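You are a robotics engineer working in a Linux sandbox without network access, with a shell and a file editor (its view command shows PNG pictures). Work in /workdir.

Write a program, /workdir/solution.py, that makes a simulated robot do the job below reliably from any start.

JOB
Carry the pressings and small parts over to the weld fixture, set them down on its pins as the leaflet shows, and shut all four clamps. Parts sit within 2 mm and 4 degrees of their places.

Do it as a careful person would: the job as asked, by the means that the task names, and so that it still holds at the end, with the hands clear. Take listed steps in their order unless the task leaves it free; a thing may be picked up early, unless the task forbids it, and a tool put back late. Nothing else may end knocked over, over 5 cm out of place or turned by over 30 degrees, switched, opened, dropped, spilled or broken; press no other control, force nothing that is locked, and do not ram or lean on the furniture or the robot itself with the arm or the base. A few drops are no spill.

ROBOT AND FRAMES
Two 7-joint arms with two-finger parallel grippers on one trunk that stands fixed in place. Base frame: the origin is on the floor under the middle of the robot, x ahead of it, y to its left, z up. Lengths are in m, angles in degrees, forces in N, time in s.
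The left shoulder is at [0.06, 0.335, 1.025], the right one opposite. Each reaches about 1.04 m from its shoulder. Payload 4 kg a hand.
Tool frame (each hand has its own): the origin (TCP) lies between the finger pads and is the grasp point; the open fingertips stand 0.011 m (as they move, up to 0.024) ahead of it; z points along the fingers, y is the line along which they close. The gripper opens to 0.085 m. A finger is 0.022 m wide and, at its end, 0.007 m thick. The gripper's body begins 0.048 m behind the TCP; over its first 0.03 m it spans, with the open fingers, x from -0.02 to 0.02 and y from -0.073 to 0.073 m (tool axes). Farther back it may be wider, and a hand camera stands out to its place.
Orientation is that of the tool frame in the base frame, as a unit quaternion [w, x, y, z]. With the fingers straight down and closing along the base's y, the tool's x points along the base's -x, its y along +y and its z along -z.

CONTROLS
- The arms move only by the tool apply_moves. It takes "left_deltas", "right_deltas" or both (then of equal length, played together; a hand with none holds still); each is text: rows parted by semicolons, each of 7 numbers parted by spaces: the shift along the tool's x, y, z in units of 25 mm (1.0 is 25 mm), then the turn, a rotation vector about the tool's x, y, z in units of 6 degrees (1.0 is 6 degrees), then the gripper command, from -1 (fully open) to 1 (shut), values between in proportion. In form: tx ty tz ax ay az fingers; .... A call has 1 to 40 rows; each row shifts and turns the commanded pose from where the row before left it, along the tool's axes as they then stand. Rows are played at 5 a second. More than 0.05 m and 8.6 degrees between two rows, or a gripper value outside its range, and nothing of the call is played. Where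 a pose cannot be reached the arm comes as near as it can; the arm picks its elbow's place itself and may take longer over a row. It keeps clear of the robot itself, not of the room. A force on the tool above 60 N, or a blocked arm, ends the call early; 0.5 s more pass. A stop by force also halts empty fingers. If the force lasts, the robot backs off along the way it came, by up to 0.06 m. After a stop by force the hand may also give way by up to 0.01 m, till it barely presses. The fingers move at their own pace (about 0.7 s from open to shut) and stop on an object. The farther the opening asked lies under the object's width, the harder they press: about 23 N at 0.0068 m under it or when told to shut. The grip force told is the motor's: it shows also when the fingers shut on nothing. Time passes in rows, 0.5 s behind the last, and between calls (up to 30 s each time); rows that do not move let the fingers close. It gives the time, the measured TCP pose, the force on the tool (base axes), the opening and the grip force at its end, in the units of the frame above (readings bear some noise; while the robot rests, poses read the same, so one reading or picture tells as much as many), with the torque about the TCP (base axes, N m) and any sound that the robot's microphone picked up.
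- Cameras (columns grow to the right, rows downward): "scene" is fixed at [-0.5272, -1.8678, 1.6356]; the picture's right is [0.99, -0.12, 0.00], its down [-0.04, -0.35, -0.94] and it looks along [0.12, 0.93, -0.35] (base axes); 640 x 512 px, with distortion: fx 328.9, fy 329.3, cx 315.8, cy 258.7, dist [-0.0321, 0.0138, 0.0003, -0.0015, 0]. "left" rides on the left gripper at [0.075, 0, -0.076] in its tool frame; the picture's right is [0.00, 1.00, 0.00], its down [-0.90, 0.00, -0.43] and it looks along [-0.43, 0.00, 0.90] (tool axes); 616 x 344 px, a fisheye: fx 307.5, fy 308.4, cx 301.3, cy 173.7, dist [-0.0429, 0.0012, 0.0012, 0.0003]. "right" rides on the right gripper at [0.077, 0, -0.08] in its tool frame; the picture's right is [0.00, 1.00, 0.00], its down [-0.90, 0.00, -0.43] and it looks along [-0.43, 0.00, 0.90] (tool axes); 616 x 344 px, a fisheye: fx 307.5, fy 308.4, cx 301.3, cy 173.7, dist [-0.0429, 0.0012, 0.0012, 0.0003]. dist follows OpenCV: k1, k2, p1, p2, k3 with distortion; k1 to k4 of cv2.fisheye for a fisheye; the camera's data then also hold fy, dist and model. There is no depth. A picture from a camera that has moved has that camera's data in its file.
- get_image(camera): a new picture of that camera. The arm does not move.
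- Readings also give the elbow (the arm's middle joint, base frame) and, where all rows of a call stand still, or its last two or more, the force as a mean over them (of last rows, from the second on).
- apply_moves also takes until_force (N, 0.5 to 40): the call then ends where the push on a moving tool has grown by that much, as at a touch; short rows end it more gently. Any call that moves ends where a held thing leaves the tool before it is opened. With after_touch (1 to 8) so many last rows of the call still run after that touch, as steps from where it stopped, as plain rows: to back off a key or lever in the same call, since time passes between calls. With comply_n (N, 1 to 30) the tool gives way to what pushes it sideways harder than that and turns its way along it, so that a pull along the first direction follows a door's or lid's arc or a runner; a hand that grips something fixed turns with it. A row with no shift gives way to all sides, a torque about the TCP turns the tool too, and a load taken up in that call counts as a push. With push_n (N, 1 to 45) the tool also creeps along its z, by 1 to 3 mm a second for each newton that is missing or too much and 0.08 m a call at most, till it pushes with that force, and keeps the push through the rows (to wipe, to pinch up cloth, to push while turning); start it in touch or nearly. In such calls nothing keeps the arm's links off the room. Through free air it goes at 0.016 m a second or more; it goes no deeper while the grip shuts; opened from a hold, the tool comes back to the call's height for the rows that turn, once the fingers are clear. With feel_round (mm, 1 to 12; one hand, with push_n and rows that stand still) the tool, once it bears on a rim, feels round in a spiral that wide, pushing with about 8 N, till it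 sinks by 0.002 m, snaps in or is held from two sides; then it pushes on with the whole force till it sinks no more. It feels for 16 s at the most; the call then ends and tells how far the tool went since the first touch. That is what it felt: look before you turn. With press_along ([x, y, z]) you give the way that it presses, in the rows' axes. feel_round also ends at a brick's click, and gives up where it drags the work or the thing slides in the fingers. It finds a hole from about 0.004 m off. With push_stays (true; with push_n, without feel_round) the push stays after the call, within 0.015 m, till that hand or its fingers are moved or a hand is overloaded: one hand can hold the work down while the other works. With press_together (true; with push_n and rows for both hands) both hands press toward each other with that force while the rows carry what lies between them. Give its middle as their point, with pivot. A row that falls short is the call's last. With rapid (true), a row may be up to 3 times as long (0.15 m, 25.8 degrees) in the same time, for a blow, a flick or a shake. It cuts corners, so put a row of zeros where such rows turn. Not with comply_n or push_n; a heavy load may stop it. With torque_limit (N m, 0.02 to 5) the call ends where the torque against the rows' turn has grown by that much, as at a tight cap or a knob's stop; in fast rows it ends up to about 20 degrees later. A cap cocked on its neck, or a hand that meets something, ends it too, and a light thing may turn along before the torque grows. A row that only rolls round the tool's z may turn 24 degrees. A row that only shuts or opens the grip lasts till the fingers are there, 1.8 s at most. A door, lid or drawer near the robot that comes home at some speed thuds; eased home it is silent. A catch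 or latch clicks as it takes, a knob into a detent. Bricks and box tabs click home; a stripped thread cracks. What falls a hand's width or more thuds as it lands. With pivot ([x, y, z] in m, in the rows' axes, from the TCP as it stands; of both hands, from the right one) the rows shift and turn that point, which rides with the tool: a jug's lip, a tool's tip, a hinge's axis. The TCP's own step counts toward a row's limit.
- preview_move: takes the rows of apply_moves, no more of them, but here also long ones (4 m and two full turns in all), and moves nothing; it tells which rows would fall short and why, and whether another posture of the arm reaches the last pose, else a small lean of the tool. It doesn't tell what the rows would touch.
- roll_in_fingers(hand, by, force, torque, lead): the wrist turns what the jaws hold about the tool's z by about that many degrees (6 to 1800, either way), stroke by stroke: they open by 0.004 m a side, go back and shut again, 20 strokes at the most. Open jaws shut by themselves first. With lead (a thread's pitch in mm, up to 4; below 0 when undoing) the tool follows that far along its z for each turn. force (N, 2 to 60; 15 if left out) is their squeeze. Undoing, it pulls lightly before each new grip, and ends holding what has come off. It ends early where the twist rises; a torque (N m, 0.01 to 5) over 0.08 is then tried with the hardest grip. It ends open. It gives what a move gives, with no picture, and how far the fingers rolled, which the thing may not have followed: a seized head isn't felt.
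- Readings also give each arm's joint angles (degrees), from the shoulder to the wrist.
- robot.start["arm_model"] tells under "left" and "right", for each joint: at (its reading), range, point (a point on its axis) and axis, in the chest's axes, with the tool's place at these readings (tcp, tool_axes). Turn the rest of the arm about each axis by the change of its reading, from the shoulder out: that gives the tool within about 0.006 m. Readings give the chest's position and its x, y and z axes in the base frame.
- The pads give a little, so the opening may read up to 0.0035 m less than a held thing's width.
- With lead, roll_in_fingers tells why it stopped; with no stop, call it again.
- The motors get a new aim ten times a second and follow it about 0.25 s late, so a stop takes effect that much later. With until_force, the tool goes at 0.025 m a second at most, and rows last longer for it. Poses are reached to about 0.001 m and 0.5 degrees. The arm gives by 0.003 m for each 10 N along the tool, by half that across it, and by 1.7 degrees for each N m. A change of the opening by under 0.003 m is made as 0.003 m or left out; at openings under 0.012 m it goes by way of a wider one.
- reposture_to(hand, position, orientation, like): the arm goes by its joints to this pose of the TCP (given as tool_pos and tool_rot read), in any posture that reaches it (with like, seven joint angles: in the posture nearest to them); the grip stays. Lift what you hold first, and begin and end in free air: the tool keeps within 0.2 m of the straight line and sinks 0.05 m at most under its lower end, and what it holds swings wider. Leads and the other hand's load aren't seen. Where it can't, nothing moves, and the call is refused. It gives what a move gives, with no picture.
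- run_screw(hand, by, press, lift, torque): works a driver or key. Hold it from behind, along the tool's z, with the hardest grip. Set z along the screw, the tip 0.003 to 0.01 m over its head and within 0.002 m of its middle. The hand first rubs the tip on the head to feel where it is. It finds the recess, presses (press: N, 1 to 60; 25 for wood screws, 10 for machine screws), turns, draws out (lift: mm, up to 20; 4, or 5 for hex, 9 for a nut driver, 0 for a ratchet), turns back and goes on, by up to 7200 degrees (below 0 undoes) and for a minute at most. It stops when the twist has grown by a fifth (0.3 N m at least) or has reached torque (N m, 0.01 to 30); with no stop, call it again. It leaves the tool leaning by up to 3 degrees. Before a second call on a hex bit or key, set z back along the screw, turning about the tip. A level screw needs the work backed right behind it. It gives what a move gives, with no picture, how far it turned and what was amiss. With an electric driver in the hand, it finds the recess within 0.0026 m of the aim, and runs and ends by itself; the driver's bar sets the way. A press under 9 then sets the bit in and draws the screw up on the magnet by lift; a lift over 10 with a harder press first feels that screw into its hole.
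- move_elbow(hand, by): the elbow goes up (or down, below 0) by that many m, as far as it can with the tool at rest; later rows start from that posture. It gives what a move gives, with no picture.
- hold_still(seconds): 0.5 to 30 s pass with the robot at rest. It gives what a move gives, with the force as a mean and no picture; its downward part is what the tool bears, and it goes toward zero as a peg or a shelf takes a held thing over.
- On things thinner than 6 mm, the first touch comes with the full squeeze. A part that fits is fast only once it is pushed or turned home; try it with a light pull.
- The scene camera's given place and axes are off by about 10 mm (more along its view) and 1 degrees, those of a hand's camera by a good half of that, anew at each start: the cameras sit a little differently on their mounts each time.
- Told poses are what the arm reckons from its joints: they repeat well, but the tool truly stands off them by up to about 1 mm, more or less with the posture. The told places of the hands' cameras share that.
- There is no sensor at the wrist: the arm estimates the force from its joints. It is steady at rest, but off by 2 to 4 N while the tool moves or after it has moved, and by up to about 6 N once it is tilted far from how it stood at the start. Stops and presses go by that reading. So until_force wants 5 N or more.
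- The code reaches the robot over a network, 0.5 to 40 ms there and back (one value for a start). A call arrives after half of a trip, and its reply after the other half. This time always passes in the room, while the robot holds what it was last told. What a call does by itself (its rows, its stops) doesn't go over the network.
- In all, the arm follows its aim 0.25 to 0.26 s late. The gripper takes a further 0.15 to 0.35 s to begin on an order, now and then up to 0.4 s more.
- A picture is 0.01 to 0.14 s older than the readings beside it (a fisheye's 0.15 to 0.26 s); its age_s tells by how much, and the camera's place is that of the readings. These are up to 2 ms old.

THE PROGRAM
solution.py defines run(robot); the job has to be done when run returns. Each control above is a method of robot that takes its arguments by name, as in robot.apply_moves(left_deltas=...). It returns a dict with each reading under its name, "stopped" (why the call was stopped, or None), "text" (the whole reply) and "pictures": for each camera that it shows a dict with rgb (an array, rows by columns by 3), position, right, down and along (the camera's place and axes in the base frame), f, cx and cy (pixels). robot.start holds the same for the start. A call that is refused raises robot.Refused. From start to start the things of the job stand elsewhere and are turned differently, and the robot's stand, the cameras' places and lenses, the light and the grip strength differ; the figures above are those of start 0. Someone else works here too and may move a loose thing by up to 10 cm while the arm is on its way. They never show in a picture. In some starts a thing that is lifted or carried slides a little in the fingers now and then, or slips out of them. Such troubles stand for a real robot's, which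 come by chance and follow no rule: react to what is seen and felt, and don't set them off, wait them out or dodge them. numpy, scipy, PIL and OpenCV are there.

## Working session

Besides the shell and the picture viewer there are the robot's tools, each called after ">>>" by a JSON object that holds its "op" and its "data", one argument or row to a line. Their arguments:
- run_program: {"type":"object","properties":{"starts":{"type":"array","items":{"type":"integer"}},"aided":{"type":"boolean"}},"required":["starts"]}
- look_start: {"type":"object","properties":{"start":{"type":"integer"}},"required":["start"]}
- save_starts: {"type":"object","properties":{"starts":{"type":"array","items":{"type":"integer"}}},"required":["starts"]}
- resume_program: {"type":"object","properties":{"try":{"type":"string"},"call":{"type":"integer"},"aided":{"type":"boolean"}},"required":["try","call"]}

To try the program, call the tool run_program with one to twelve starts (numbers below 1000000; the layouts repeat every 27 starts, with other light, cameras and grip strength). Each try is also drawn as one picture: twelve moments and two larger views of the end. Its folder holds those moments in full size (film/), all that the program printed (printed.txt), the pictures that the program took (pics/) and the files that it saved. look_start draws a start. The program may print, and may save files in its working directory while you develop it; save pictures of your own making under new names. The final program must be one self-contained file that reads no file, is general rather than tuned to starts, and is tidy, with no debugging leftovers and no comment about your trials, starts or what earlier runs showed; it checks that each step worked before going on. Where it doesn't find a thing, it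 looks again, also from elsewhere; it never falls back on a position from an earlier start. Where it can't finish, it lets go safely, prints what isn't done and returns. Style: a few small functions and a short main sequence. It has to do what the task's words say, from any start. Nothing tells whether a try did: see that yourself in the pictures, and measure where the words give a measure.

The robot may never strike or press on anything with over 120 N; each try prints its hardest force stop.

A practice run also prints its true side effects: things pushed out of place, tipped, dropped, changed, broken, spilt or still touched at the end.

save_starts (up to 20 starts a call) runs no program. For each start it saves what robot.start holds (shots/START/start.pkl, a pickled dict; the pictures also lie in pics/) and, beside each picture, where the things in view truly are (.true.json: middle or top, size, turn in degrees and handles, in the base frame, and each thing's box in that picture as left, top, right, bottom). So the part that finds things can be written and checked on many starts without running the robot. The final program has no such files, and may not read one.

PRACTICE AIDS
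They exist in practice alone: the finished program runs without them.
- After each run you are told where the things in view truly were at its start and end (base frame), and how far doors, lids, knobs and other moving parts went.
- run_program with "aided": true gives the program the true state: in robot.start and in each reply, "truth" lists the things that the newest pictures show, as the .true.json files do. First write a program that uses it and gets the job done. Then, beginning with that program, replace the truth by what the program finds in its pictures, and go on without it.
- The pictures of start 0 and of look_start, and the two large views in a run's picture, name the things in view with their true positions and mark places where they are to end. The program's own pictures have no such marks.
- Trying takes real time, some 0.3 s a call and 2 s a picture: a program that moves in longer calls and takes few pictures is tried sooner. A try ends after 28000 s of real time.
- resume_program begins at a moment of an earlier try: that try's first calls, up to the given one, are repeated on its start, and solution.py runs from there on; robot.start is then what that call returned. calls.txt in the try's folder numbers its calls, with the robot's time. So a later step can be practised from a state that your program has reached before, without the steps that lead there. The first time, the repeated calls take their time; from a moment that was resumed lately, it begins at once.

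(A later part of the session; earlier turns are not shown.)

```bash
cd /workdir; cat src/40_arms.py src/50_plans.py
```

```text
# ---------------------------------------------------------------- the arms

WRIST, FOLDED, STRETCHED = 309.5, 275., 729.
OVERHEAD = BENCH + 185
CAMERA = shift(76, 0, -78) @ turn(y=-25.5)


def strides(a, b, step):
    """How many rows of a length it takes from one pose to another."""
    d = between(a, b)
    return max(np.linalg.norm(d[:3]) / step, np.linalg.norm(d[3:]) / 6)


def path_through(poses, step):
    """The poses on straight lines from the first through the others, without the first."""
    legs = [(a, between(a, b), int(np.ceil(strides(a, b, step) - 1e-3))) for a, b in zip(poses, poses[1:])]
    return [a @ nudge(d * (k + 1) / count) for a, d, count in legs for k in range(count)] or poses[-1:]


class Arm:
    def __init__(self, robot, name, readings):
        self.robot, self.name, self.readings = robot, name, readings
        self.side = 1 if name == 'left' else -1
        self.shoulder = np.array([60., 335. * self.side, 1025.])
        self.mount, self.parked = np.zeros(6), False
        self.aim, self.asked = self.tool, 85.

    def read(self, what):
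        return np.array(self.readings[f'{self.name}_{what}'])

    @property
    def tool(self):
        pose = shift(*self.read('tool_pos') * 1000)
        pose[:3, :3] = Rotation.from_quat(np.roll(self.read('tool_rot'), -1)).as_matrix()
        return pose

    @property
    def opening(self):
        return float(self.read('width')) * 1000

    def is_loaded(self):
        return self.asked == 0 and self.opening > .8

    def holds(self, width):
        return self.is_loaded() and -3 < self.opening - width < 4

    def wrist(self, pose):
        """Where the wrist is for a tool pose, from the shoulder."""
        return put(pose, (0, 0, -WRIST)) - self.shoulder

    def stretch(self, pose):
        return np.linalg.norm(self.wrist(pose))

    def reaches(self, pose, margin=0.):
        return FOLDED + margin < self.stretch(pose) < STRETCHED - margin

    def twist(self, pose):
        """How far the hand is turned from pointing straight away from the shoulder."""
        return wrap(heading(pose[:3, 1]) + 90 - heading(self.wrist(pose)))

    def strain(self, pose):
        """A cost that grows toward the limits of the arm's joints."""
        twist = abs(self.twist(pose))
        return (twist / 60) ** 2 + max(0, self.stretch(pose) - 680) / 20 if twist < 125 else np.inf

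    def rows(self, poses):
        steps = [between(a, b) / (25, 25, 25, 6, 6, 6) for a, b in zip([self.aim] + poses, poses)]
        text = '; '.join(' '.join(f'{v:.5f}' for v in (*s, 1 - self.asked / 42.5)) for s in steps)
        return {f'{self.name}_deltas': text}

    def play(self, poses, **options):
        """Moves through the poses, a row each. True if the hand came to the last."""
        for batch in (poses[k:k + 40] for k in range(0, len(poses), 40)):
            reply = self.robot.apply_moves(**self.rows(batch), **options)
            self.readings.update(reply)
            if reply['stopped'] or any('out of reach' in name for name in reply) or strides(batch[-1], self.tool, 15) > 1:
                self.aim = self.tool
                return False
            self.aim = batch[-1]
        return True

    def go(self, *goals, step=30., **options):
        """Moves through the goals on straight lines."""
        return self.play(path_through([self.aim, *goals], step), **options)

    def feel(self, *goals, force=10):
        """Moves slowly, and stops at a touch."""
        return self.go(*goals, step=5., until_force=force)

    def climb(self, way):
        """Follows what is left of a way that leads upward."""
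        return self.go(*(pose for pose in way if pose[2, 3] > self.tool[2, 3] + 3))

    def arc(self, start, goal):
        """The poses of a long move: the wrist cuts the corner, but it and the hand turn by way of the front."""
        ends, poses = (start, goal), []
        wrists = [self.wrist(pose) for pose in ends]
        angles = np.array([(heading(wrist), heading(wrist) + self.twist(pose)) for wrist, pose in zip(wrists, ends)])
        leans = [turn(z=-angle) @ shift(*-pose[:3, 3]) @ pose for angle, pose in zip(angles[:, 1], ends)]
        for s in np.linspace(0, 1, 200):
            (bearing, angle), margin = angles[0] + s * (angles[1] - angles[0]), np.sin(np.pi * s)
            hand = turn(z=angle) @ leans[0] @ nudge(s * between(*leans)) @ shift(z=WRIST)
            height = start[2, 3] + s * (goal - start)[2, 3] - hand[2, 3] - self.shoulder[2]
            far = np.hypot(np.hypot(*(wrists[0] + s * (wrists[1] - wrists[0]))[:2]), height)
            far = np.clip(far, FOLDED + 60 * margin, STRETCHED - 15 * margin)
            poses.append(shift(*self.shoulder + put(turn(z=bearing), (np.sqrt(max(0, far ** 2 - height ** 2)), 0, height))) @ hand)
        count = 1 + np.floor(199 * max(strides(a, b, 30) for a, b in zip(poses, poses[1:])))
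        return [poses[round(k)] for k in np.linspace(0, 199, min(int(count), 199) + 1)[1:-1]] + [goal]

    def sweep(self, goal, way=None):
        """Moves to a goal in free air, in an arc or by a given way."""
        return self.go(*way or self.arc(self.aim, goal), step=35) or not self.readings['stopped'] and self.detour(goal)

    def detour(self, goal):
        """Comes to a pose by the joints, high enough for the dip that this takes."""
        self.go(shift(z=60 + max(0, (goal - self.aim)[2, 3])) @ self.aim)
        return any(self.reposture(shift(z=z) @ goal) for z in (60, 30, 0)) and self.go(goal)

    def reposture(self, pose):
        """Goes to a pose by the joints, into the arm's plain posture or else into any."""
        plain = [-heading(pose[:3, 3] - self.shoulder), 20, 0, 90, 0, 50, 0]
        for like in ({'like': plain}, {}):
            try:
                self.readings.update(self.robot.reposture_to(
                    hand=self.name, position=list(pose[:3, 3] / 1000),
                    orientation=list(np.roll(Rotation.from_matrix(pose[:3, :3]).as_quat(), 1)), **like))
            except self.robot.Refused:
                continue
            self.aim = self.tool
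            return not self.readings['stopped']
        return False

    def is_wound_up(self):
        angles = self.read('joint angles')
        return angles[1] < -30 or (np.abs(angles[[0, 2, 4]]) > (110, 140, 140)).any()

    def grip(self, opening):
        self.asked = opening
        self.go(self.aim)

    def park(self):
        """Draws the hand back beside the robot."""
        home = shift(280, 540 * self.side, 1060) @ lean(42 * self.side, 20)
        if self.tool[2, 3] < 1000:
            self.sweep(home)
        self.parked = self.reposture(home)

    def unpark(self):
        """Brings the hand out in front of its shoulder, by the joints, so that the arm keeps its plain posture."""
        self.parked = False
        self.reposture(shift(540, 335 * self.side, 1040) @ lean(0, 10))

    def facing(self, target, distance, tilt, swing, roll=0.):
        """A tool pose in which the camera faces a target."""
        pose = lean(heading(target - self.shoulder) + swing, tilt) @ turn(z=roll)
        return shift(*target - put(pose @ CAMERA, (0, 0, distance))) @ pose

    def viewpoint(self, target, distance, swing=0., roll=0., best_tilt=25):
        """The nearest tool pose overhead and in reach from which the camera faces a target, or None."""
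        for far in (distance, distance + 60, distance + 150):
            for tilt in chain(range(best_tilt, 71, 5), range(best_tilt - 5, 10, -5)):
                pose = self.facing(target, far, tilt, swing, roll)
                if self.reaches(pose, 20) and abs(self.twist(pose)) < 100 and pose[2, 3] > OVERHEAD:
                    return pose
        return None

    def look(self):
        self.readings.update(self.robot.hold_still(seconds=.5))
        self.aim = self.tool
        picture = self.robot.get_image(camera=self.name)['pictures'][self.name]
        return View(picture, self.mount, self.tool, self.opening)


# ---------------------------------------------------------------- planning

TRAVEL = BENCH + 170
NONE = np.inf, None
Plan = namedtuple('Plan', 'arm hold start approach lift goal lower retreat')


def best_of(trial, options):
    """The cheapest of the options (cost, *arguments), as (cost, result); trial gives their further cost and result."""
    best = NONE
    for cost, *arguments in sorted(options, key=lambda option: option[0]):
        if cost > best[0] - .5:
            break
        more, result = trial(*arguments)
        best = (cost + more, result) if cost + more < best[0] else best
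    return best


class Room:
    """What stands in a hand's way: things as (shape, pose), the bench, and the leaflet, which leans back from its foot."""

    def __init__(self, things, fixture, foot):
        self.tree = cKDTree(np.vstack([put(pose, shape.skin) for shape, pose in things]), balanced_tree=False)
        self.local, self.slope = inv(fixture), inv(fixture @ shift(x=foot) @ turn(y=-54))

    def brink(self, point):
        """A cost for a load near the bench's edge."""
        return max(0, BENCH_EDGE + 70 - put(self.local, point)[0]) / 6

    def gap(self, balls, poses):
        centres = np.array([put(pose, balls[:, :3]) for pose in poses])
        gaps = np.minimum(centres[..., 2] - BENCH, put(self.slope, centres)[..., 2])
        for group in (balls[:, 3] < 12, balls[:, 3] >= 12):
            near = self.tree.query(centres[:, group], distance_upper_bound=balls[group, 3].max(initial=0) + 7)[0]
            gaps[:, group] = np.minimum(gaps[:, group], near)
        return (gaps - balls[:, 3]).min()

    def risk(self, balls, poses):
        gap = self.gap(balls, poses)
        return max(0, 6 - gap) ** 2 / 3 if gap > -1 else np.inf

    def brush(self, points, poses):
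        """A cost for a load's points that come nearer to something than they were at first."""
        gaps = self.tree.query(np.array([put(pose, points) for pose in poses]), distance_upper_bound=6)[0].min(1)
        return max(0, min(gaps[0], 5) - gaps.min()) ** 2 * 1.5

    def is_free(self, shape, pose):
        return np.isinf(self.tree.query(put(pose, shape.points), distance_upper_bound=28)[0]).all()


def close_looks(room, arm, points, tilt, swing):
    """The ways (pose overhead, pose under it) by which a hand can come to look at some points, the nearest first."""
    distances = 150 + np.ptp(points, axis=0).max() + np.arange(0, 200, 20)
    poses = [arm.facing(points.mean(0), distance, tilt, swing) for distance in distances]
    ways = [(shift(z=max(0, OVERHEAD - pose[2, 3])) @ pose, pose) for pose in poses]
    return [way for way in ways if all(arm.reaches(pose, 15) and abs(arm.twist(pose)) < 100 for pose in way)
            and room.gap(hand_balls(85) + (0, 0, 0, 10), path_through(way, 10)) > 0]


def rolled(arm, tool, pivot, limit, margin=8.):
    """The tool's pose, rolled about a point as little as the arm's reach needs, or None."""
    axis = np.cross(tool[:3, 1], (0, 0, 1))
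    for angle in sorted(np.arange(-int(limit), int(limit) + 1), key=abs):
        pose = shift(*pivot) @ turn(*axis * angle) @ shift(*-pivot) @ tool
        if arm.reaches(pose, margin):
            return pose
    return None


def rise(arm, tool, pivot, offset, roll):
    """The way from a tool pose by an offset, up to a pause (over the pins, if on them) and on to the travel height."""
    height, high = pivot[2] + offset[2], pivot[2] > BENCH + 35
    pause = max(height + 15, BENCH + PIN_TIP + 11) if high else height + 45
    moves = [shift(*offset) @ shift(z=z - height) for z in (height, pause, TRAVEL)]
    limits = roll, 1.3 * (roll if high else 10), 25
    way = [rolled(arm, move @ tool, put(move, pivot), limit) for move, limit in zip(moves, limits)]
    return None if any(pose is None for pose in way) else [tool] + way


def way_out(room, arm, tool, pivot, opening, offsets, roll, load=None):
    """The best way up from a tool pose for a hand, and for a load given as points in the tool frame."""
    def trial(offset):
        way = rise(arm, tool, pivot, offset, roll)
        if way is None:
            return NONE
        path = path_through(way, 8)
        risk = room.risk(hand_balls(opening), path)
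        if load is not None and risk < np.inf:
            risk += room.brush(load, [tool] + path_through(way, 4))
        return risk, way
    risk = room.risk(hand_balls(opening), [tool])
    more, way = best_of(trial, offsets) if risk < np.inf else NONE
    return max(risk, more), way


def finger_offsets(tool):
    """(cost, offset) of the ways by which open fingers leave a part: up, back along the fingers, or low and back."""
    back = np.cross(tool[:3, 1], (0, 0, 1))
    return [(0, np.zeros(3)), (1, -55 * tool[:3, 2]), (3, 45 * back + (0, 0, 12))]


def load_offsets(tool):
    """A load may also be drawn aside first, out from under something."""
    return finger_offsets(tool) + [(3 + far / 30, put(turn(z=a), (far, 0, 8))) for far in (25, 50, 90) for a in range(0, 360, 45)]


def alike(pose, period):
    return [pose @ turn(z=angle) for angle in range(0, 360, period)]


def stations(arm, places, hold, roll, drops):
    """(cost, part pose, tool pose) for each of the places (cost, part pose) that an arm reaches with a hold."""
    for cost, pose in places:
        level = pose @ hold.pose
        if arm.strain(level) < np.inf and level[2, 2] < -.3:
            for drop in drops:
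                tool = rolled(arm, shift(z=drop) @ level, pose[:3, 3] + (0, 0, drop), roll)
                if tool is not None:
                    yield cost + arm.strain(tool) + np.linalg.norm(between(tool, level)[3:]) + drop / 2, pose, tool


def prospects(arms, part, holds, goals, places):
    """For each place, about what it would cost to bring a part from there to one of the goals."""
    def least(arm, hold, poses):
        return min((station[0] for station in stations(arm, poses, hold, part.kind.roll, [0])), default=np.inf)

    endings = sorted(((hold.cost + least(arm, hold, goals), arm, hold) for arm in arms for hold in holds), key=lambda e: e[0])
    return [best_of(lambda arm, hold: (least(arm, hold, [(0, pose) for pose in alike(place, part.lie.period)]), None), endings)[0]
            for place in places]


def plan_move(room, arms, part, holds, goals):
    """The best way to bring a part to one of the goals (cost, pose) in one of the holds, as (cost, Plan)."""
    shape, roll = part.lie.shape, part.kind.roll

    def trial(arm, hold):
        def pick(pose, tool):
            cost, approach = way_out(room, arm, tool, pose[:3, 3], hold.wide, finger_offsets(tool), roll)
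            if approach is None:
                return NONE
            load = put(inv(tool) @ pose, shape.points[::2])
            more, lift = way_out(room, arm, tool, pose[:3, 3], hold.width, load_offsets(tool), roll, load)
            return max(cost, more), (pose, approach, lift)

        def place(pose, tool):
            cost, lower = way_out(room, arm, tool, shape.foot(pose), hold.width, finger_offsets(tool)[:1], roll)
            if lower is None:
                return NONE
            more, retreat = way_out(room, arm, tool, shape.foot(pose), hold.wide, finger_offsets(tool), roll)
            return max(cost, more), (pose, lower, retreat)

        cost, picked = best_of(pick, stations(arm, [(0, pose) for pose in alike(part.pose, part.lie.period)], hold, roll, [0]))
        more, placed = best_of(place, stations(arm, goals, hold, roll, (0, 3, 6, 9))) if picked else NONE
        return (cost + more, Plan(arm, hold, *picked, *placed)) if placed else NONE

    return best_of(trial, [(hold.cost + arm.parked + part.doubt(arm, hold), arm, hold) for arm in arms for hold in holds])


def straightened(arm, arc):
    """An arc on which the TCP swings out as little as the arm's reach allows."""
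    places = np.array([pose[:3, 3] for pose in arc])
    bulges = places - np.linspace(places[0], places[-1], len(arc))
    ways = ([shift(*-share * bulge) @ pose for bulge, pose in zip(bulges, arc)] for share in (1, .75, .5, .25))
    return next((way for way in ways if all(arm.reaches(pose, 8) for pose in way[1:-1])), arc)


def skim(room, part, plan):
    """The way from over a part to over its goal, as low as the room allows, so that the part can't fall far."""
    load = put(inv(plan.lift[0]) @ plan.start, part.lie.shape.points[::4])
    balls = np.vstack([hand_balls(plan.hold.width), np.c_[load, np.linalg.norm(load, axis=1) / 5]]) + (0, 0, 0, 10)

    def leeway(pose):
        lower = ((depth, shift(z=-depth - 8) @ pose) for depth in range(0, 121, 8))
        return next((depth for depth, low in lower if room.gap(balls, [low]) < 0 or not plan.arm.reaches(low, 8)), 128)

    high = straightened(plan.arm, [plan.lift[3], *plan.arm.arc(plan.lift[3], plan.lower[3])])
    return [shift(z=-depth) @ pose for depth, pose in zip(minimum_filter1d([leeway(pose) for pose in high], 3), high)]


def plan_drag(room, arms, part):
    """The best (arm, approach, step) to put shut fingertips on a part and drag it a step toward the open."""
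    points = put(part.pose, part.lie.shape.skin[::5])
    middle = points.mean(0)
    top = shift(*middle[:2], points[np.argsort(np.linalg.norm(points - middle, axis=1))[:len(points) // 2], 2].max())
    body = np.insert(points[points[:, 2] > points[:, 2].min() + 7], 3, 2, axis=1)
    steps = [put(turn(z=a), (35, 0, 0)) for a in range(0, 360, 30)]
    steps = [(room.risk(body, [shift(*step * s) for s in (.4, .7, 1)]) + room.brink(middle + step)
              + 30 - np.linalg.norm(put(room.local, middle + step)) / 10, step) for step in steps]

    def trial(arm, tool):
        cost, approach = way_out(room, arm, tool, top[:3, 3], 0, finger_offsets(tool), 0)
        more, step = NONE if approach is None else best_of(
            lambda step: (room.risk(hand_balls(0), [shift(*step * s) @ tool for s in (.25, .5, .75, 1)]), step), steps)
        return cost + more, (arm, approach, step)

    tools = [(tilt / 10, top @ turn(z=bearing) @ on_tips(tilt, 0)) for tilt in (10, 25, 40, 55) for bearing in range(0, 360, 30)]
    return best_of(trial, [(cost + arm.strain(tool), arm, tool) for arm in arms for cost, tool in tools if arm.reaches(tool, 45)])[1]


def plan_clamp(room, arms, hinge, angles):
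    """The best (arm, approach, swing, retreat) to take a lever by its handle's sides and swing it between two angles."""
    def trial(arm, facing, tilts):
        swing = [shift(*put(hinge @ turn(y=-a), (0, 0, 68)))
                 @ lean(heading(hinge[:3, 0]) + 90 - 90 * facing, facing * np.interp(a, (-1, LEVER_OPEN), tilts))
                 @ shift(z=12 - fingertip(17)) for a in np.linspace(*angles, 13)]
        strain = max(arm.strain(pose) if arm.reaches(pose, 8) else np.inf for pose in swing)
        if strain == np.inf:
            return NONE
        (cost, approach), (more, retreat) = (
            way_out(room, arm, pose, put(pose, (0, 0, 25)) - (0, 0, 10), 36, finger_offsets(pose), 0) for pose in (swing[0], swing[-1]))
        return strain + max(cost, more, room.risk(hand_balls(17), swing)), (arm, approach, swing, retreat)

    return best_of(trial, [((60 - low + high) / 10 + arm.parked, arm, facing, (high, low)) for arm in arms
                           for facing in SIDES for low in range(-10, 61, 10) for high in range(max(low - 60, -50), low + 1, 10)
                           if min(facing * low, facing * high) >= -10])[1]
```

```bash
cd /workdir; cat src/70_job.py
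```

```text
# ---------------------------------------------------------------- the job

ATTEMPTS = 12
LAY_BYS = [(x, s * y) for x, y in ((-165, 0), (-165, 30), (-160, 230), (-160, 290), (-90, 260), (-160, 370), (-160, 450),
                                   (-110, 510), (0, 520), (0, 300)) for s in SIDES]


def lay_bys(bench, room, part, landing):
    """The free places on the bench for a part that is set down in the pose landing, turned any way."""
    shape, period = part.lie.shape, part.lie.period if part.is_upright() else 360
    places = [bench.fixture @ shift(x, y) @ turn(z=yaw) @ landing for x, y in LAY_BYS for yaw in range(0, period, 45)]
    return [place for place in places if room.is_free(shape, place)
            and put(inv(bench.fixture) @ place, shape.corners)[:, 0].min() > BENCH_EDGE + 20]


def choose_plan(bench, part, seat):
    """A plan to a seat and that seat, or a plan to a lay-by and None: to right the part, or to take it anew there."""
    room, lie, arms = bench.room(part), part.lie, bench.arms
    if part.is_upright():
        holds, goals = lie.holds, alike(bench.fixture @ part.kind.seats[seat], lie.period)
    else:
        holds, goals, seat = lie.turns, lay_bys(bench, room, part, lie.righted), None
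    goals = [(0 if seat is not None else np.linalg.norm((goal - part.pose)[:2, 3]) / 100, goal) for goal in goals]
    cost, plan = plan_move(room, arms, part, holds, goals)
    if cost > 18:
        places = [place for place in lay_bys(bench, room, part, shift()) if np.linalg.norm(place - part.pose) > 60]
        detour, other = plan_move(room, arms, part, lie.holds, list(zip(prospects(arms, part, holds, goals, places), places)))
        if detour + 10 < cost:
            return other, None
    return plan, seat


def measure(bench, part, view):
    """The pose in which a loose part best fits a view, near to where it was, and its agreement."""
    slack = np.r_[4, 4, [.2 * (tilt_of(part.pose) > 1)] * 3, 5 * (part.lie.period > 15)]
    best = bench.refit(part, part.pose, [view], slack)
    for offset in ((4, 0), (-4, 0), (0, 4), (0, -4)) if best[1] < .6 else ():
        other = bench.refit(part, shift(*offset) @ part.pose, [view], slack)
        best = other if other[1] > best[1] + .08 else best
    return best


def close_in(bench, part, plan):
    """Comes down over a part and measures it. Gives the plan set to it, or None if the part isn't where it was."""
    arm, part.pose = plan.arm, plan.start
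    bench.use(arm)
    arm.asked = 85.
    for k, move in ((3, arm.sweep), (2, arm.go)):
        pose, agreed = measure(bench, part, arm.look()) if move(plan.approach[k]) else (None, 0)
        if agreed < .22:
            arm.climb(plan.approach)
            part.miss()
            return None
        fix, part.pose, arm.asked = pose @ inv(part.pose), pose, plan.hold.wide
        plan = plan._replace(start=pose, approach=[fix @ p for p in plan.approach], lift=[fix @ p for p in plan.lift])
    return plan


def pick_up(part, plan):
    """Closes the hand on a part and lifts it clear. True if the fingers stop at its width and keep it."""
    arm = plan.arm
    if arm.feel(*plan.approach[2::-1]):
        arm.grip(0)
    if not arm.holds(plan.hold.width):
        part.miss()
        return False
    return arm.feel(*plan.lift[1:3], force=20) and arm.is_loaded()


def set_down(plan, down, up):
    """Lowers what the hand may hold along one way, till it touches, lets go and leaves along another."""
    arm = plan.arm
    arm.grip(arm.asked)
    if arm.is_loaded():
        arm.feel(*(pose for pose in down[::-1] if pose[2, 3] < arm.tool[2, 3] - 1))
    arm.grip(plan.hold.wide)
    arm.climb(up)


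def see_in_hand(part, plan, view):
    """A carried part's pose in the tool frame. It can have slid and tipped only between the pads."""
    hold = inv(plan.start) @ plan.lift[0]
    grasp = view.tool @ inv(hold) @ shift(*put(hold, (0, 0, 15))) @ turn(z=heading(hold[:3, 1]) - 90)
    best, enough = view.tool @ inv(hold), .3
    slack = .5, .4, .7, .5 * (plan.hold.width < 3), .5, 0
    for sag, pitch, droop in ((0, 0, 0), (5, 0, 0), (0, 8, 0), (0, -8, 0), (0, 16, 0), (0, -16, 0), (10, 0, 0), (0, 0, 6), (0, 0, -6)):
        guess = grasp @ shift(z=-sag) @ turn(droop, pitch) @ inv(grasp) @ view.tool @ inv(hold)
        pose, agreed = fit(part.lie.shape, guess, [view], slack, reaches=(9, 6, 4, 3, 2), about=grasp)
        if agreed > enough:
            best, enough = pose, agreed + .12
        enough = max(enough, .4)
        if enough > .62:
            break
    return inv(view.tool) @ best


def lower(bench, part, plan):
    """Lines a held part up over its pins and lowers it. Gives its seat as that hand's camera has it, or None."""
    arm, fix, held = plan.arm, shift(), inv(plan.lift[0]) @ plan.start

    def tool_at(k, aside=0.):
        pose = shift(*aside * np.cross(arm.tool[:3, 1], (0, 0, 1))) @ fix @ plan.lower[k] @ inv(plan.hold.pose)
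        tool = rolled(arm, pose @ inv(held), pose[:3, 3], part.kind.roll + 3, 0)
        return pose @ inv(held) if tool is None else tool

    for aside in (0, 0, 2.5, -2.5):
        for _ in range(3):
            view = arm.look()
            held, fix = see_in_hand(part, plan, view), bench.fixture_in(view) @ inv(bench.fixture)
            lined_up = np.linalg.norm(between(arm.tool, tool_at(2)) / (1, 1, 1, .7, .7, .7)) < 2
            if not (arm.is_loaded() and (lined_up or arm.go(tool_at(2)))):
                return None
            if lined_up:
                break
        arm.feel(tool_at(2, aside), tool_at(0, aside))
        if arm.tool[2, 3] < tool_at(0)[2, 3] + 15 or not arm.feel(tool_at(2, aside), force=25) and not arm.is_loaded():
            return fix @ plan.goal
    return None


def let_go(bench, part, plan, goal):
    """Opens the hand, draws it up and tells whether the part is seen to sit at its goal."""
    arm = plan.arm
    arm.grip(plan.hold.wide)
    arm.go(*(shift(*(arm.tool - plan.retreat[0])[:3, 3]) @ pose for pose in plan.retreat[1:3]))
    views = [arm.look()]
    arm.climb(plan.retreat)
    for clamp in CLAMPS:
        bench.see_lever(clamp, views[0])
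    for swing in (35, -35, None):
        pose, agreed = bench.refit(part, goal, views, (.3, .3, .6, .3, .3, .5))
        miss = between(goal, pose)
        if agreed > .25 and np.hypot(*miss[:2]) < 2.5 and abs(miss[2]) < 4 and np.hypot(*miss[3:5]) < 5:
            return True
        views = bench.look_at(goal[:3, 3], 220, arm, swing=swing, best_tilt=50) if swing else []
    return False


def put_back(part, plan):
    """Draws the hand up, and takes what it still holds back to where it lay."""
    arm = plan.arm
    arm.climb([shift(z=plan.lower[3][2, 3] - arm.tool[2, 3]) @ arm.tool])
    if arm.is_loaded():
        arm.sweep(plan.lift[3])
    part.pose = arm.tool
    if arm.is_loaded():
        set_down(plan, plan.lift, plan.approach)
        part.pose = plan.start


def install(bench, part, plan):
    """Sets a held part down on its pins. True if it is seen there, or was felt to go there and is seen nowhere else."""
    goal = lower(bench, part, plan)
    if goal is None:
        put_back(part, plan)
        return False
    felt, part.pose = plan.arm.is_loaded(), plan.goal
    if let_go(bench, part, plan, goal):
        return True
    part.lose()
    return felt and not bench.seek(part, SURE)


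def carry(bench, part, plan, seated):
    """One try at a plan, which ends with the hand empty and clear. True if the part sits on its pins then."""
    part.tried.append(plan)
    plan = close_in(bench, part, plan)
    if plan is None:
        return False
    way = skim(bench.room(part), part, plan)
    if not pick_up(part, plan):
        set_down(plan, plan.lift, plan.approach)
    elif not (plan.arm.sweep(plan.lower[3], way) and plan.arm.is_loaded()):
        put_back(part, plan)
    elif seated:
        return install(bench, part, plan)
    else:
        set_down(plan, plan.lower, plan.retreat)
        part.pose, part.tried = plan.goal, []
    return False


def drag(bench, part):
    """Draws a part that can't be taken where it lies a little way toward the open, under the shut fingertips."""
    plan = plan_drag(bench.room(part), bench.arms, part)
    part.miss()
    if plan is not None:
        arm, approach, step = plan
        bench.use(arm)
        arm.asked = 0.
        if arm.sweep(approach[3]) and arm.go(approach[2]):
            if not arm.feel(approach[1], approach[0], shift(z=-10) @ approach[0], force=6):
                arm.feel(shift(z=-1.5) @ arm.tool, shift(*step - (0, 0, 1.5)) @ arm.tool, force=25)
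            arm.go(shift(z=6) @ arm.tool, shift(z=6) @ approach[0], *approach[1:], step=10, until_force=20)


def advance(bench, part, seat):
    """One step with a loose part: to a seat if it can go there, else to where or how it will be easier to take."""
    plan, seat = choose_plan(bench, part, seat)
    if plan is None or len(part.misses_near(part.pose)) % 3 == 2:
        drag(bench, part)
    elif carry(bench, part, plan, seat is not None):
        part.pose, part.lie, part.seat = plan.goal, part.kind.lies[0], seat
        return
    part.lose()


def loose_parts(bench, kind):
    """The parts of a kind that are not on a seat, from left to right. Those that are lost are looked for first."""
    parts = [part for part in bench.parts if part.kind is kind and part.seat is None]
    for part in parts:
        if part.pose is None and not bench.seek(part):
            raise Unfinished(f'a {kind.name} was not found')
        part.seat = bench.seat_under(part)
    return sorted((part for part in parts if part.seat is None), key=lambda part: -(inv(bench.fixture) @ part.pose)[1, 3])


def assemble(bench, kind):
    """Sets the parts of a kind down on their seats, with all clamps open."""
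    for _ in range(ATTEMPTS * len(kind.seats)):
        for part in loose_parts(bench, kind)[:1]:
            for clamp in (clamp for clamp, angle in bench.levers.items() if angle < LEVER_OPEN):
                set_clamp(bench, clamp, LEVER_OPEN)
            advance(bench, part, min(set(range(len(kind.seats))) - {other.seat for other in bench.parts if other.kind is kind}))
    if loose_parts(bench, kind):
        raise Unfinished(f'a {kind.name} could not be set down')


def swing_lever(bench, clamp, arm, approach, swing, retreat):
    """Takes a clamp's lever by its handle and swings it, unless it is seen to stand elsewhere than was planned."""
    angle = bench.levers[clamp]
    bench.use(arm)
    arm.asked = 85.
    view = arm.look() if arm.sweep(approach[3]) else None
    if view is None or bench.see_lever(clamp, view) and abs(bench.levers[clamp] - angle) > 10:
        return
    fix, arm.asked = bench.fixture_in(view) @ inv(bench.fixture), 36.
    if arm.go(fix @ approach[2]) and arm.feel(fix @ approach[1], fix @ approach[0]):
        arm.grip(0)
        arm.feel(*(fix @ pose for pose in swing[1:]), force=35)
    arm.grip(36.)
    at_end = np.linalg.norm(arm.tool - swing[-1]) < 15
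    arm.climb([fix @ pose for pose in retreat] if at_end else [shift(z=TRAVEL + 30 - arm.tool[2, 3]) @ arm.tool])
    arm.grip(85.)


def set_clamp(bench, clamp, angle):
    """Swings a clamp's lever until it is seen to stand at an angle."""
    for _ in range(4):
        hinge = bench.fixture @ CLAMPS[clamp]
        plan = plan_clamp(bench.room(clamp), bench.arms, hinge, (bench.levers[clamp], angle - 1))
        if plan is None:
            break
        swing_lever(bench, clamp, *plan)
        from_aside = (view for swing in (40, -40) for view in bench.look_at(put(hinge, (0, 0, 40)), arm=plan[0], swing=swing))
        if any(bench.see_lever(clamp, view) for view in chain([plan[0].look()], from_aside)) and abs(bench.levers[clamp] - angle) < 10:
            return
    raise Unfinished(f'the {clamp} lever could not be moved')


def give_up(bench, reason):
    """Sets down whatever a hand still holds, and tells what is not done."""
    for arm in (arm for arm in bench.arms if arm.is_loaded()):
        above = arm.aim = arm.tool
        arm.feel(shift(z=BENCH + 25 - above[2, 3]) @ above)
        arm.grip(min(85., arm.opening + 15))
        arm.go(shift(z=max(0, TRAVEL - above[2, 3])) @ above)
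    left = [part.kind.name for part in bench.parts if part.seat is None]
    left += [f'{clamp} clamp' for clamp, angle in bench.levers.items() if angle >= LEVER_SHUT + 10]
    print(f'Stopped ({reason}). Not done: {", ".join(left)}.')


def run(robot):
    bench = Bench(robot)
    try:
        bench.explore()
        for kind in KINDS:
            assemble(bench, kind)
        for clamp in CLAMPS:
            set_clamp(bench, clamp, LEVER_SHUT)
    except (Unfinished, robot.Refused) as reason:
        give_up(bench, reason)
    bench.use(None)
```

```bash
cd /workdir; cat src/30_views.py
```

```text
# ---------------------------------------------------------------- pictures and edge fitting

class View:
    """A hand camera's picture. mount is that camera's own, shared correction."""

    def __init__(self, picture, mount, tool, opening):
        self.rgb = picture['rgb']
        self.smooth = cv2.GaussianBlur(self.rgb.astype(np.float32), (0, 0), 0.6)
        self.focal = np.array([picture['f'], picture['fy']])
        self.centre = np.array([picture['cx'], picture['cy']])
        self.dist = np.array(picture['dist'])
        axes = np.array([picture['right'], picture['down'], picture['along']]).T
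        self.told = shift(*np.array(picture['position']) * 1000)
        self.told[:3, :3] = Rotation.from_matrix(axes).as_matrix()
        self.mount, self.tool, self.opening = mount, tool, opening
        self.clear = self.mask_of_fingers()

    @property
    def pose(self):
        return self.told @ nudge(self.mount)

    def pixels(self, local):
        off = np.hypot(local[..., 0], local[..., 1]) + 1e-9
        angle = np.arctan2(off, local[..., 2])
        bent = angle * np.polyval(np.r_[self.dist[::-1], 1], angle ** 2)
        return self.centre + self.focal * local[..., :2] * (bent / off)[..., None]

    def project(self, points):
        return self.pixels(put(inv(self.pose), points))

    def mask_of_fingers(self):
        mask = np.zeros(self.rgb.shape[:2], np.uint8)
        cv2.circle(mask, tuple(self.centre.astype(int)), 295, 1, -1)
        mask[:3] = mask[-3:] = 0
        for solid in fingers(round(self.opening)):
            mask[self.inside(put(self.tool, solid.points)) > 0] = 0
        return mask

    def inside(self, points):
        """A mask of the points' convex outline."""
        outline = cv2.convexHull(self.project(points).round().astype(np.int32))
        return cv2.fillConvexPoly(np.zeros(self.rgb.shape[:2], np.uint8), outline, 1)

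    def of_hand(self):
        """The same view in the tool's frame, with the fingers in it."""
        view = copy(self)
        view.told, view.clear = inv(self.tool) @ self.told, np.ones_like(self.clear)
        return view

    def without(self, things):
        """The same view, blind along the edges of known things (shape, pose)."""
        view = copy(self)
        view.clear = self.clear.copy()
        for shape, pose in things:
            points = put(pose, shape.points[shape.outline(put(inv(pose), self.pose[:3, 3]))])
            for pixel in self.project(points[self.shows(points, [thing for thing in things if thing[1] is not pose])]):
                cv2.circle(view.clear, tuple(pixel.round().astype(int)), 2, 0, -1)
        return view

    def shows(self, points, covers=()):
        """Which points lie in the picture, behind neither the fingers nor one of the covers (shape, pose)."""
        index = np.flatnonzero(self.sample(self.project(points)[None], self.clear)[0] if len(points) else [])
        return index[~hidden(points[index], self.pose[:3, 3], covers)]

    def sample(self, pixels, image=None):
        pixels = pixels.astype(np.float32)
        return cv2.remap(self.smooth if image is None else image, pixels[..., 0], pixels[..., 1],
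                         cv2.INTER_LINEAR, borderMode=cv2.BORDER_REPLICATE)


def match_edges(view, shape, pose, reach, covers=()):
    """For each edge point in sight, the colour step across it within reach pixels.

    Gives the points' indices, their normals and matches in the picture, and the matches' weights.
    """
    index = shape.outline(put(inv(pose), view.pose[:3, 3]))
    index = index[view.shows(put(pose, shape.points[index]), covers)]
    points = shape.points[index]
    if len(points) == 0:
        return index, np.zeros((0, 2)), np.zeros((0, 2)), np.zeros(0)
    pixels = view.project(put(pose, points))
    along = view.project(put(pose, points + .1 * shape.tangents[index])) - pixels
    along /= np.linalg.norm(along, axis=1, keepdims=True) + 1e-12
    across = along[:, ::-1] * (1, -1)
    steps = np.arange(-reach - 1, reach + 1.1, .5)
    line = pixels[:, None] + steps[:, None] * across[:, None]
    profile = sum(view.sample(line + side * along[:, None]) for side in (-1.5, 0, 1.5)) / 3
    slope = np.linalg.norm(profile[:, 2:] - profile[:, :-2], axis=2)
    slope *= np.sqrt(40 / (profile.mean((1, 2))[:, None] + 10))
    before, here, after = slope[:, :-2], slope[:, 1:-1], slope[:, 2:]
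    merit = np.sqrt(here) * ((here >= before) & (here > after)) * np.exp(-(steps[2:-2] / reach) ** 2)
    best = np.arange(len(points)), merit.argmax(1)
    bend = np.minimum(before[best] - 2 * here[best] + after[best], -1e-6)
    offset = steps[2:-2][best[1]] + np.clip((before[best] - after[best]) / bend / 4, -.25, .25)
    weight = np.clip((here[best] - 3) / 8, 0, 1) * (merit[best] > 0)
    return index, across, pixels + offset[:, None] * across, weight


def agreement(tangents, found):
    """The share of edge points found, for the level direction of edges that fares worst."""
    weighted, total = (tangents.T * found) @ tangents, tangents.T @ tangents
    shares = np.linalg.eigvals(np.linalg.solve(total + 15 * np.eye(2), weighted + 15 * found.mean() * np.eye(2)))
    return float(shares.real.min())


def fit(shape, pose, views, slack, covers=(), reaches=(6, 4, 3, 2, 2), about=None, mount_slack=(0,) * 6):
    """Moves a shape onto its edges in the views. slack is how far it may go, as a nudge of the frame about.

    With mount_slack the camera's mount is solved too. Gives the pose and its agreement, nan if it is out of sight.
    """
    mount, about = views[0].mount, pose if about is None else about
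    slack, rest = np.r_[slack, mount_slack], inv(about) @ pose
    free, state = np.flatnonzero(slack), np.r_[np.zeros(6), mount]

    def misses(s):
        seen = [put(inv(v.told @ nudge(v.mount + s[6:] - mount)) @ about @ nudge(s[:6]) @ rest, shape.points[m[0]])
                for v, m in zip(views, matches)]
        return np.concatenate([((v.pixels(p) - m[2]) * m[1]).sum(1) for v, p, m in zip(views, seen, matches)])

    for reach in reaches:
        matches = [match_edges(v, shape, about @ nudge(state[:6]) @ rest, reach, covers) for v in views]
        index, strength = (np.concatenate([m[k] for m in matches]) for k in (0, 3))
        if len(index) < 20:
            return pose, np.nan
        miss = misses(state)
        slopes = np.array([misses(state + .01 * np.eye(12)[k]) - miss for k in free]).T / .01
        step = np.zeros(len(free))
        for _ in range(6):
            weight = strength / (1 + ((miss + slopes @ step) / (.25 * reach)) ** 2)
            normal = slopes.T @ (slopes * weight[:, None]) + np.diag(slack[free] ** -2.)
            step = -np.linalg.solve(normal, slopes.T @ (weight * miss) + state[free] / slack[free] ** 2)
        state[free] += step
        mount[:] = state[6:]
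    pose = about @ nudge(state[:6]) @ rest
    return pose, agreement(shape.tangents[index] @ pose[:2, :3].T, strength * (np.abs(misses(state)) < 1.))


def warmth(rgb):
    """Near 1 for red, orange, copper and gold, 0 for grey under any tint."""
    return np.clip(((rgb[..., 0] - rgb[..., 2]) / (rgb[..., 0] + 15.) - .25) * 3, 0, 1)


def redness(rgb):
    """Near 1 for red, even under glare, 0 for orange and grey."""
    red, green, blue = np.moveaxis(rgb, -1, 0)
    return np.clip(((red - green - 1.5 * np.maximum(green - blue, 0)) / (red + 10) - .12) * 6, 0, 1)


def warm_patches(flat):
    return cv2.GaussianBlur(warmth(flat), (0, 0), 1.5)


def edge_directions(flat):
    """A complex number for each cell: its size is the edge's clarity, its angle twice the edge's normal."""
    flat = np.log(flat + 20)
    d = cv2.Sobel(flat, -1, 0, 1) + 1j * cv2.Sobel(flat, -1, 1, 0)
    doubled = (d * d).sum(2)
    d = cv2.GaussianBlur(np.dstack([doubled.real, doubled.imag, (np.abs(d) ** 2).sum(2)]), (0, 0), .7)
    return (d[..., 0] + 1j * d[..., 1]) / (d[..., 2] + .25)


class Ground:
    """A feature of the views, mapped onto level planes about a frame, for a search within a rectangle."""

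    def __init__(self, views, feature, frame, half, cell, border):
        self.views, self.feature, self.frame, self.cell, self.fields = views, feature, frame, cell, {}
        self.border = b = int(border / cell)
        self.cells = np.stack(np.meshgrid(*(np.arange(-h - b * cell, h + b * cell + 1, cell) for h in half), indexing='ij'), -1)
        self.grid = self.cells[b:-b, b:-b]

    def field(self, z):
        if z not in self.fields:
            points = put(self.frame, np.dstack([self.cells, np.full(self.cells.shape[:2], z)]))
            total, count = np.zeros(points.shape[:2], np.complex64), np.full(points.shape[:2], .05, np.float32)
            for view in self.views:
                seen = np.nonzero(view.sample(view.project(points[::8, ::8]), view.clear))
                if len(seen[0]):
                    part = tuple(slice(max(0, 8 * k.min() - 8), 8 * k.max() + 8) for k in seen)
                    pixels, sight = view.project(points[part]), view.pose[:3, 3] - points[part]
                    near = (300 * sight[..., 2] / (sight ** 2).sum(2)) ** 2 * view.sample(pixels, view.clear)
                    total[part] += near * self.feature(view.sample(pixels))
                    count[part] += near
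            self.fields[z] = total / count
        return self.fields[z]

    def scores(self, points, marks):
        total, (rows, columns) = np.zeros(self.grid.shape[:2], np.complex64), self.grid.shape[:2]
        for (x, y, z), mark in zip(points, marks):
            i, j = self.border + round(x / self.cell), self.border + round(y / self.cell)
            total += self.field(round(z / 2 / self.cell) * 2 * self.cell)[i:i + rows, j:j + columns] * np.complex64(mark)
        return total.real / len(points)

    def search(self, template, yaws, count, apart):
        """The best (score, level pose) of a template, which gives its points and their marks for a turn."""
        best, best_yaw = np.full(self.grid.shape[:2], -1.), np.zeros(self.grid.shape[:2])
        for yaw in yaws:
            score = self.scores(*template(turn(z=yaw)))
            best_yaw[score > best], best = yaw, np.maximum(score, best)
        found = []
        for _ in range(count):
            at = np.unravel_index(best.argmax(), best.shape)
            found.append((best[at], self.frame @ shift(*self.grid[at]) @ turn(z=best_yaw[at])))
            best[np.linalg.norm(self.grid - self.grid[at], axis=2) < apart] = -1
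        return found


def edge_template(shape, lie):
    index = shape.outline(put(inv(lie), (0, 0, 5000)))
    index = index[np.abs(shape.tangents[index] @ lie[2, :3]) < .5]
    flat = shape.tangents[index] @ lie[:2, :3].T
    rarity = np.cumsum((flat @ np.linalg.inv(flat.T @ flat) * flat).sum(1) ** .7)
    index = index[np.searchsorted(rarity, np.linspace(0, rarity[-1], 90))]

    def template(spin):
        x, y = (spin @ lie)[:2, :3] @ shape.tangents[index].T
        return put(spin @ lie, shape.points[index]), -(x - 1j * y) ** 2
    return template


def paint_template(spin):
    """The fixture's red handles and orange blocks."""
    handles = [put(lever_pose(clamp, LEVER_OPEN), (0, 0, r)) for clamp in CLAMPS for r in (42, 55, 68, 80)]
    blocks = [(x, s * y, z) for s in SIDES for x, y, z in ((-10, 112, 32), (10, 112, 32), (0, 168, 45), (-79, 108, 30))]
    return put(spin, handles + blocks), np.ones(len(handles + blocks))
```

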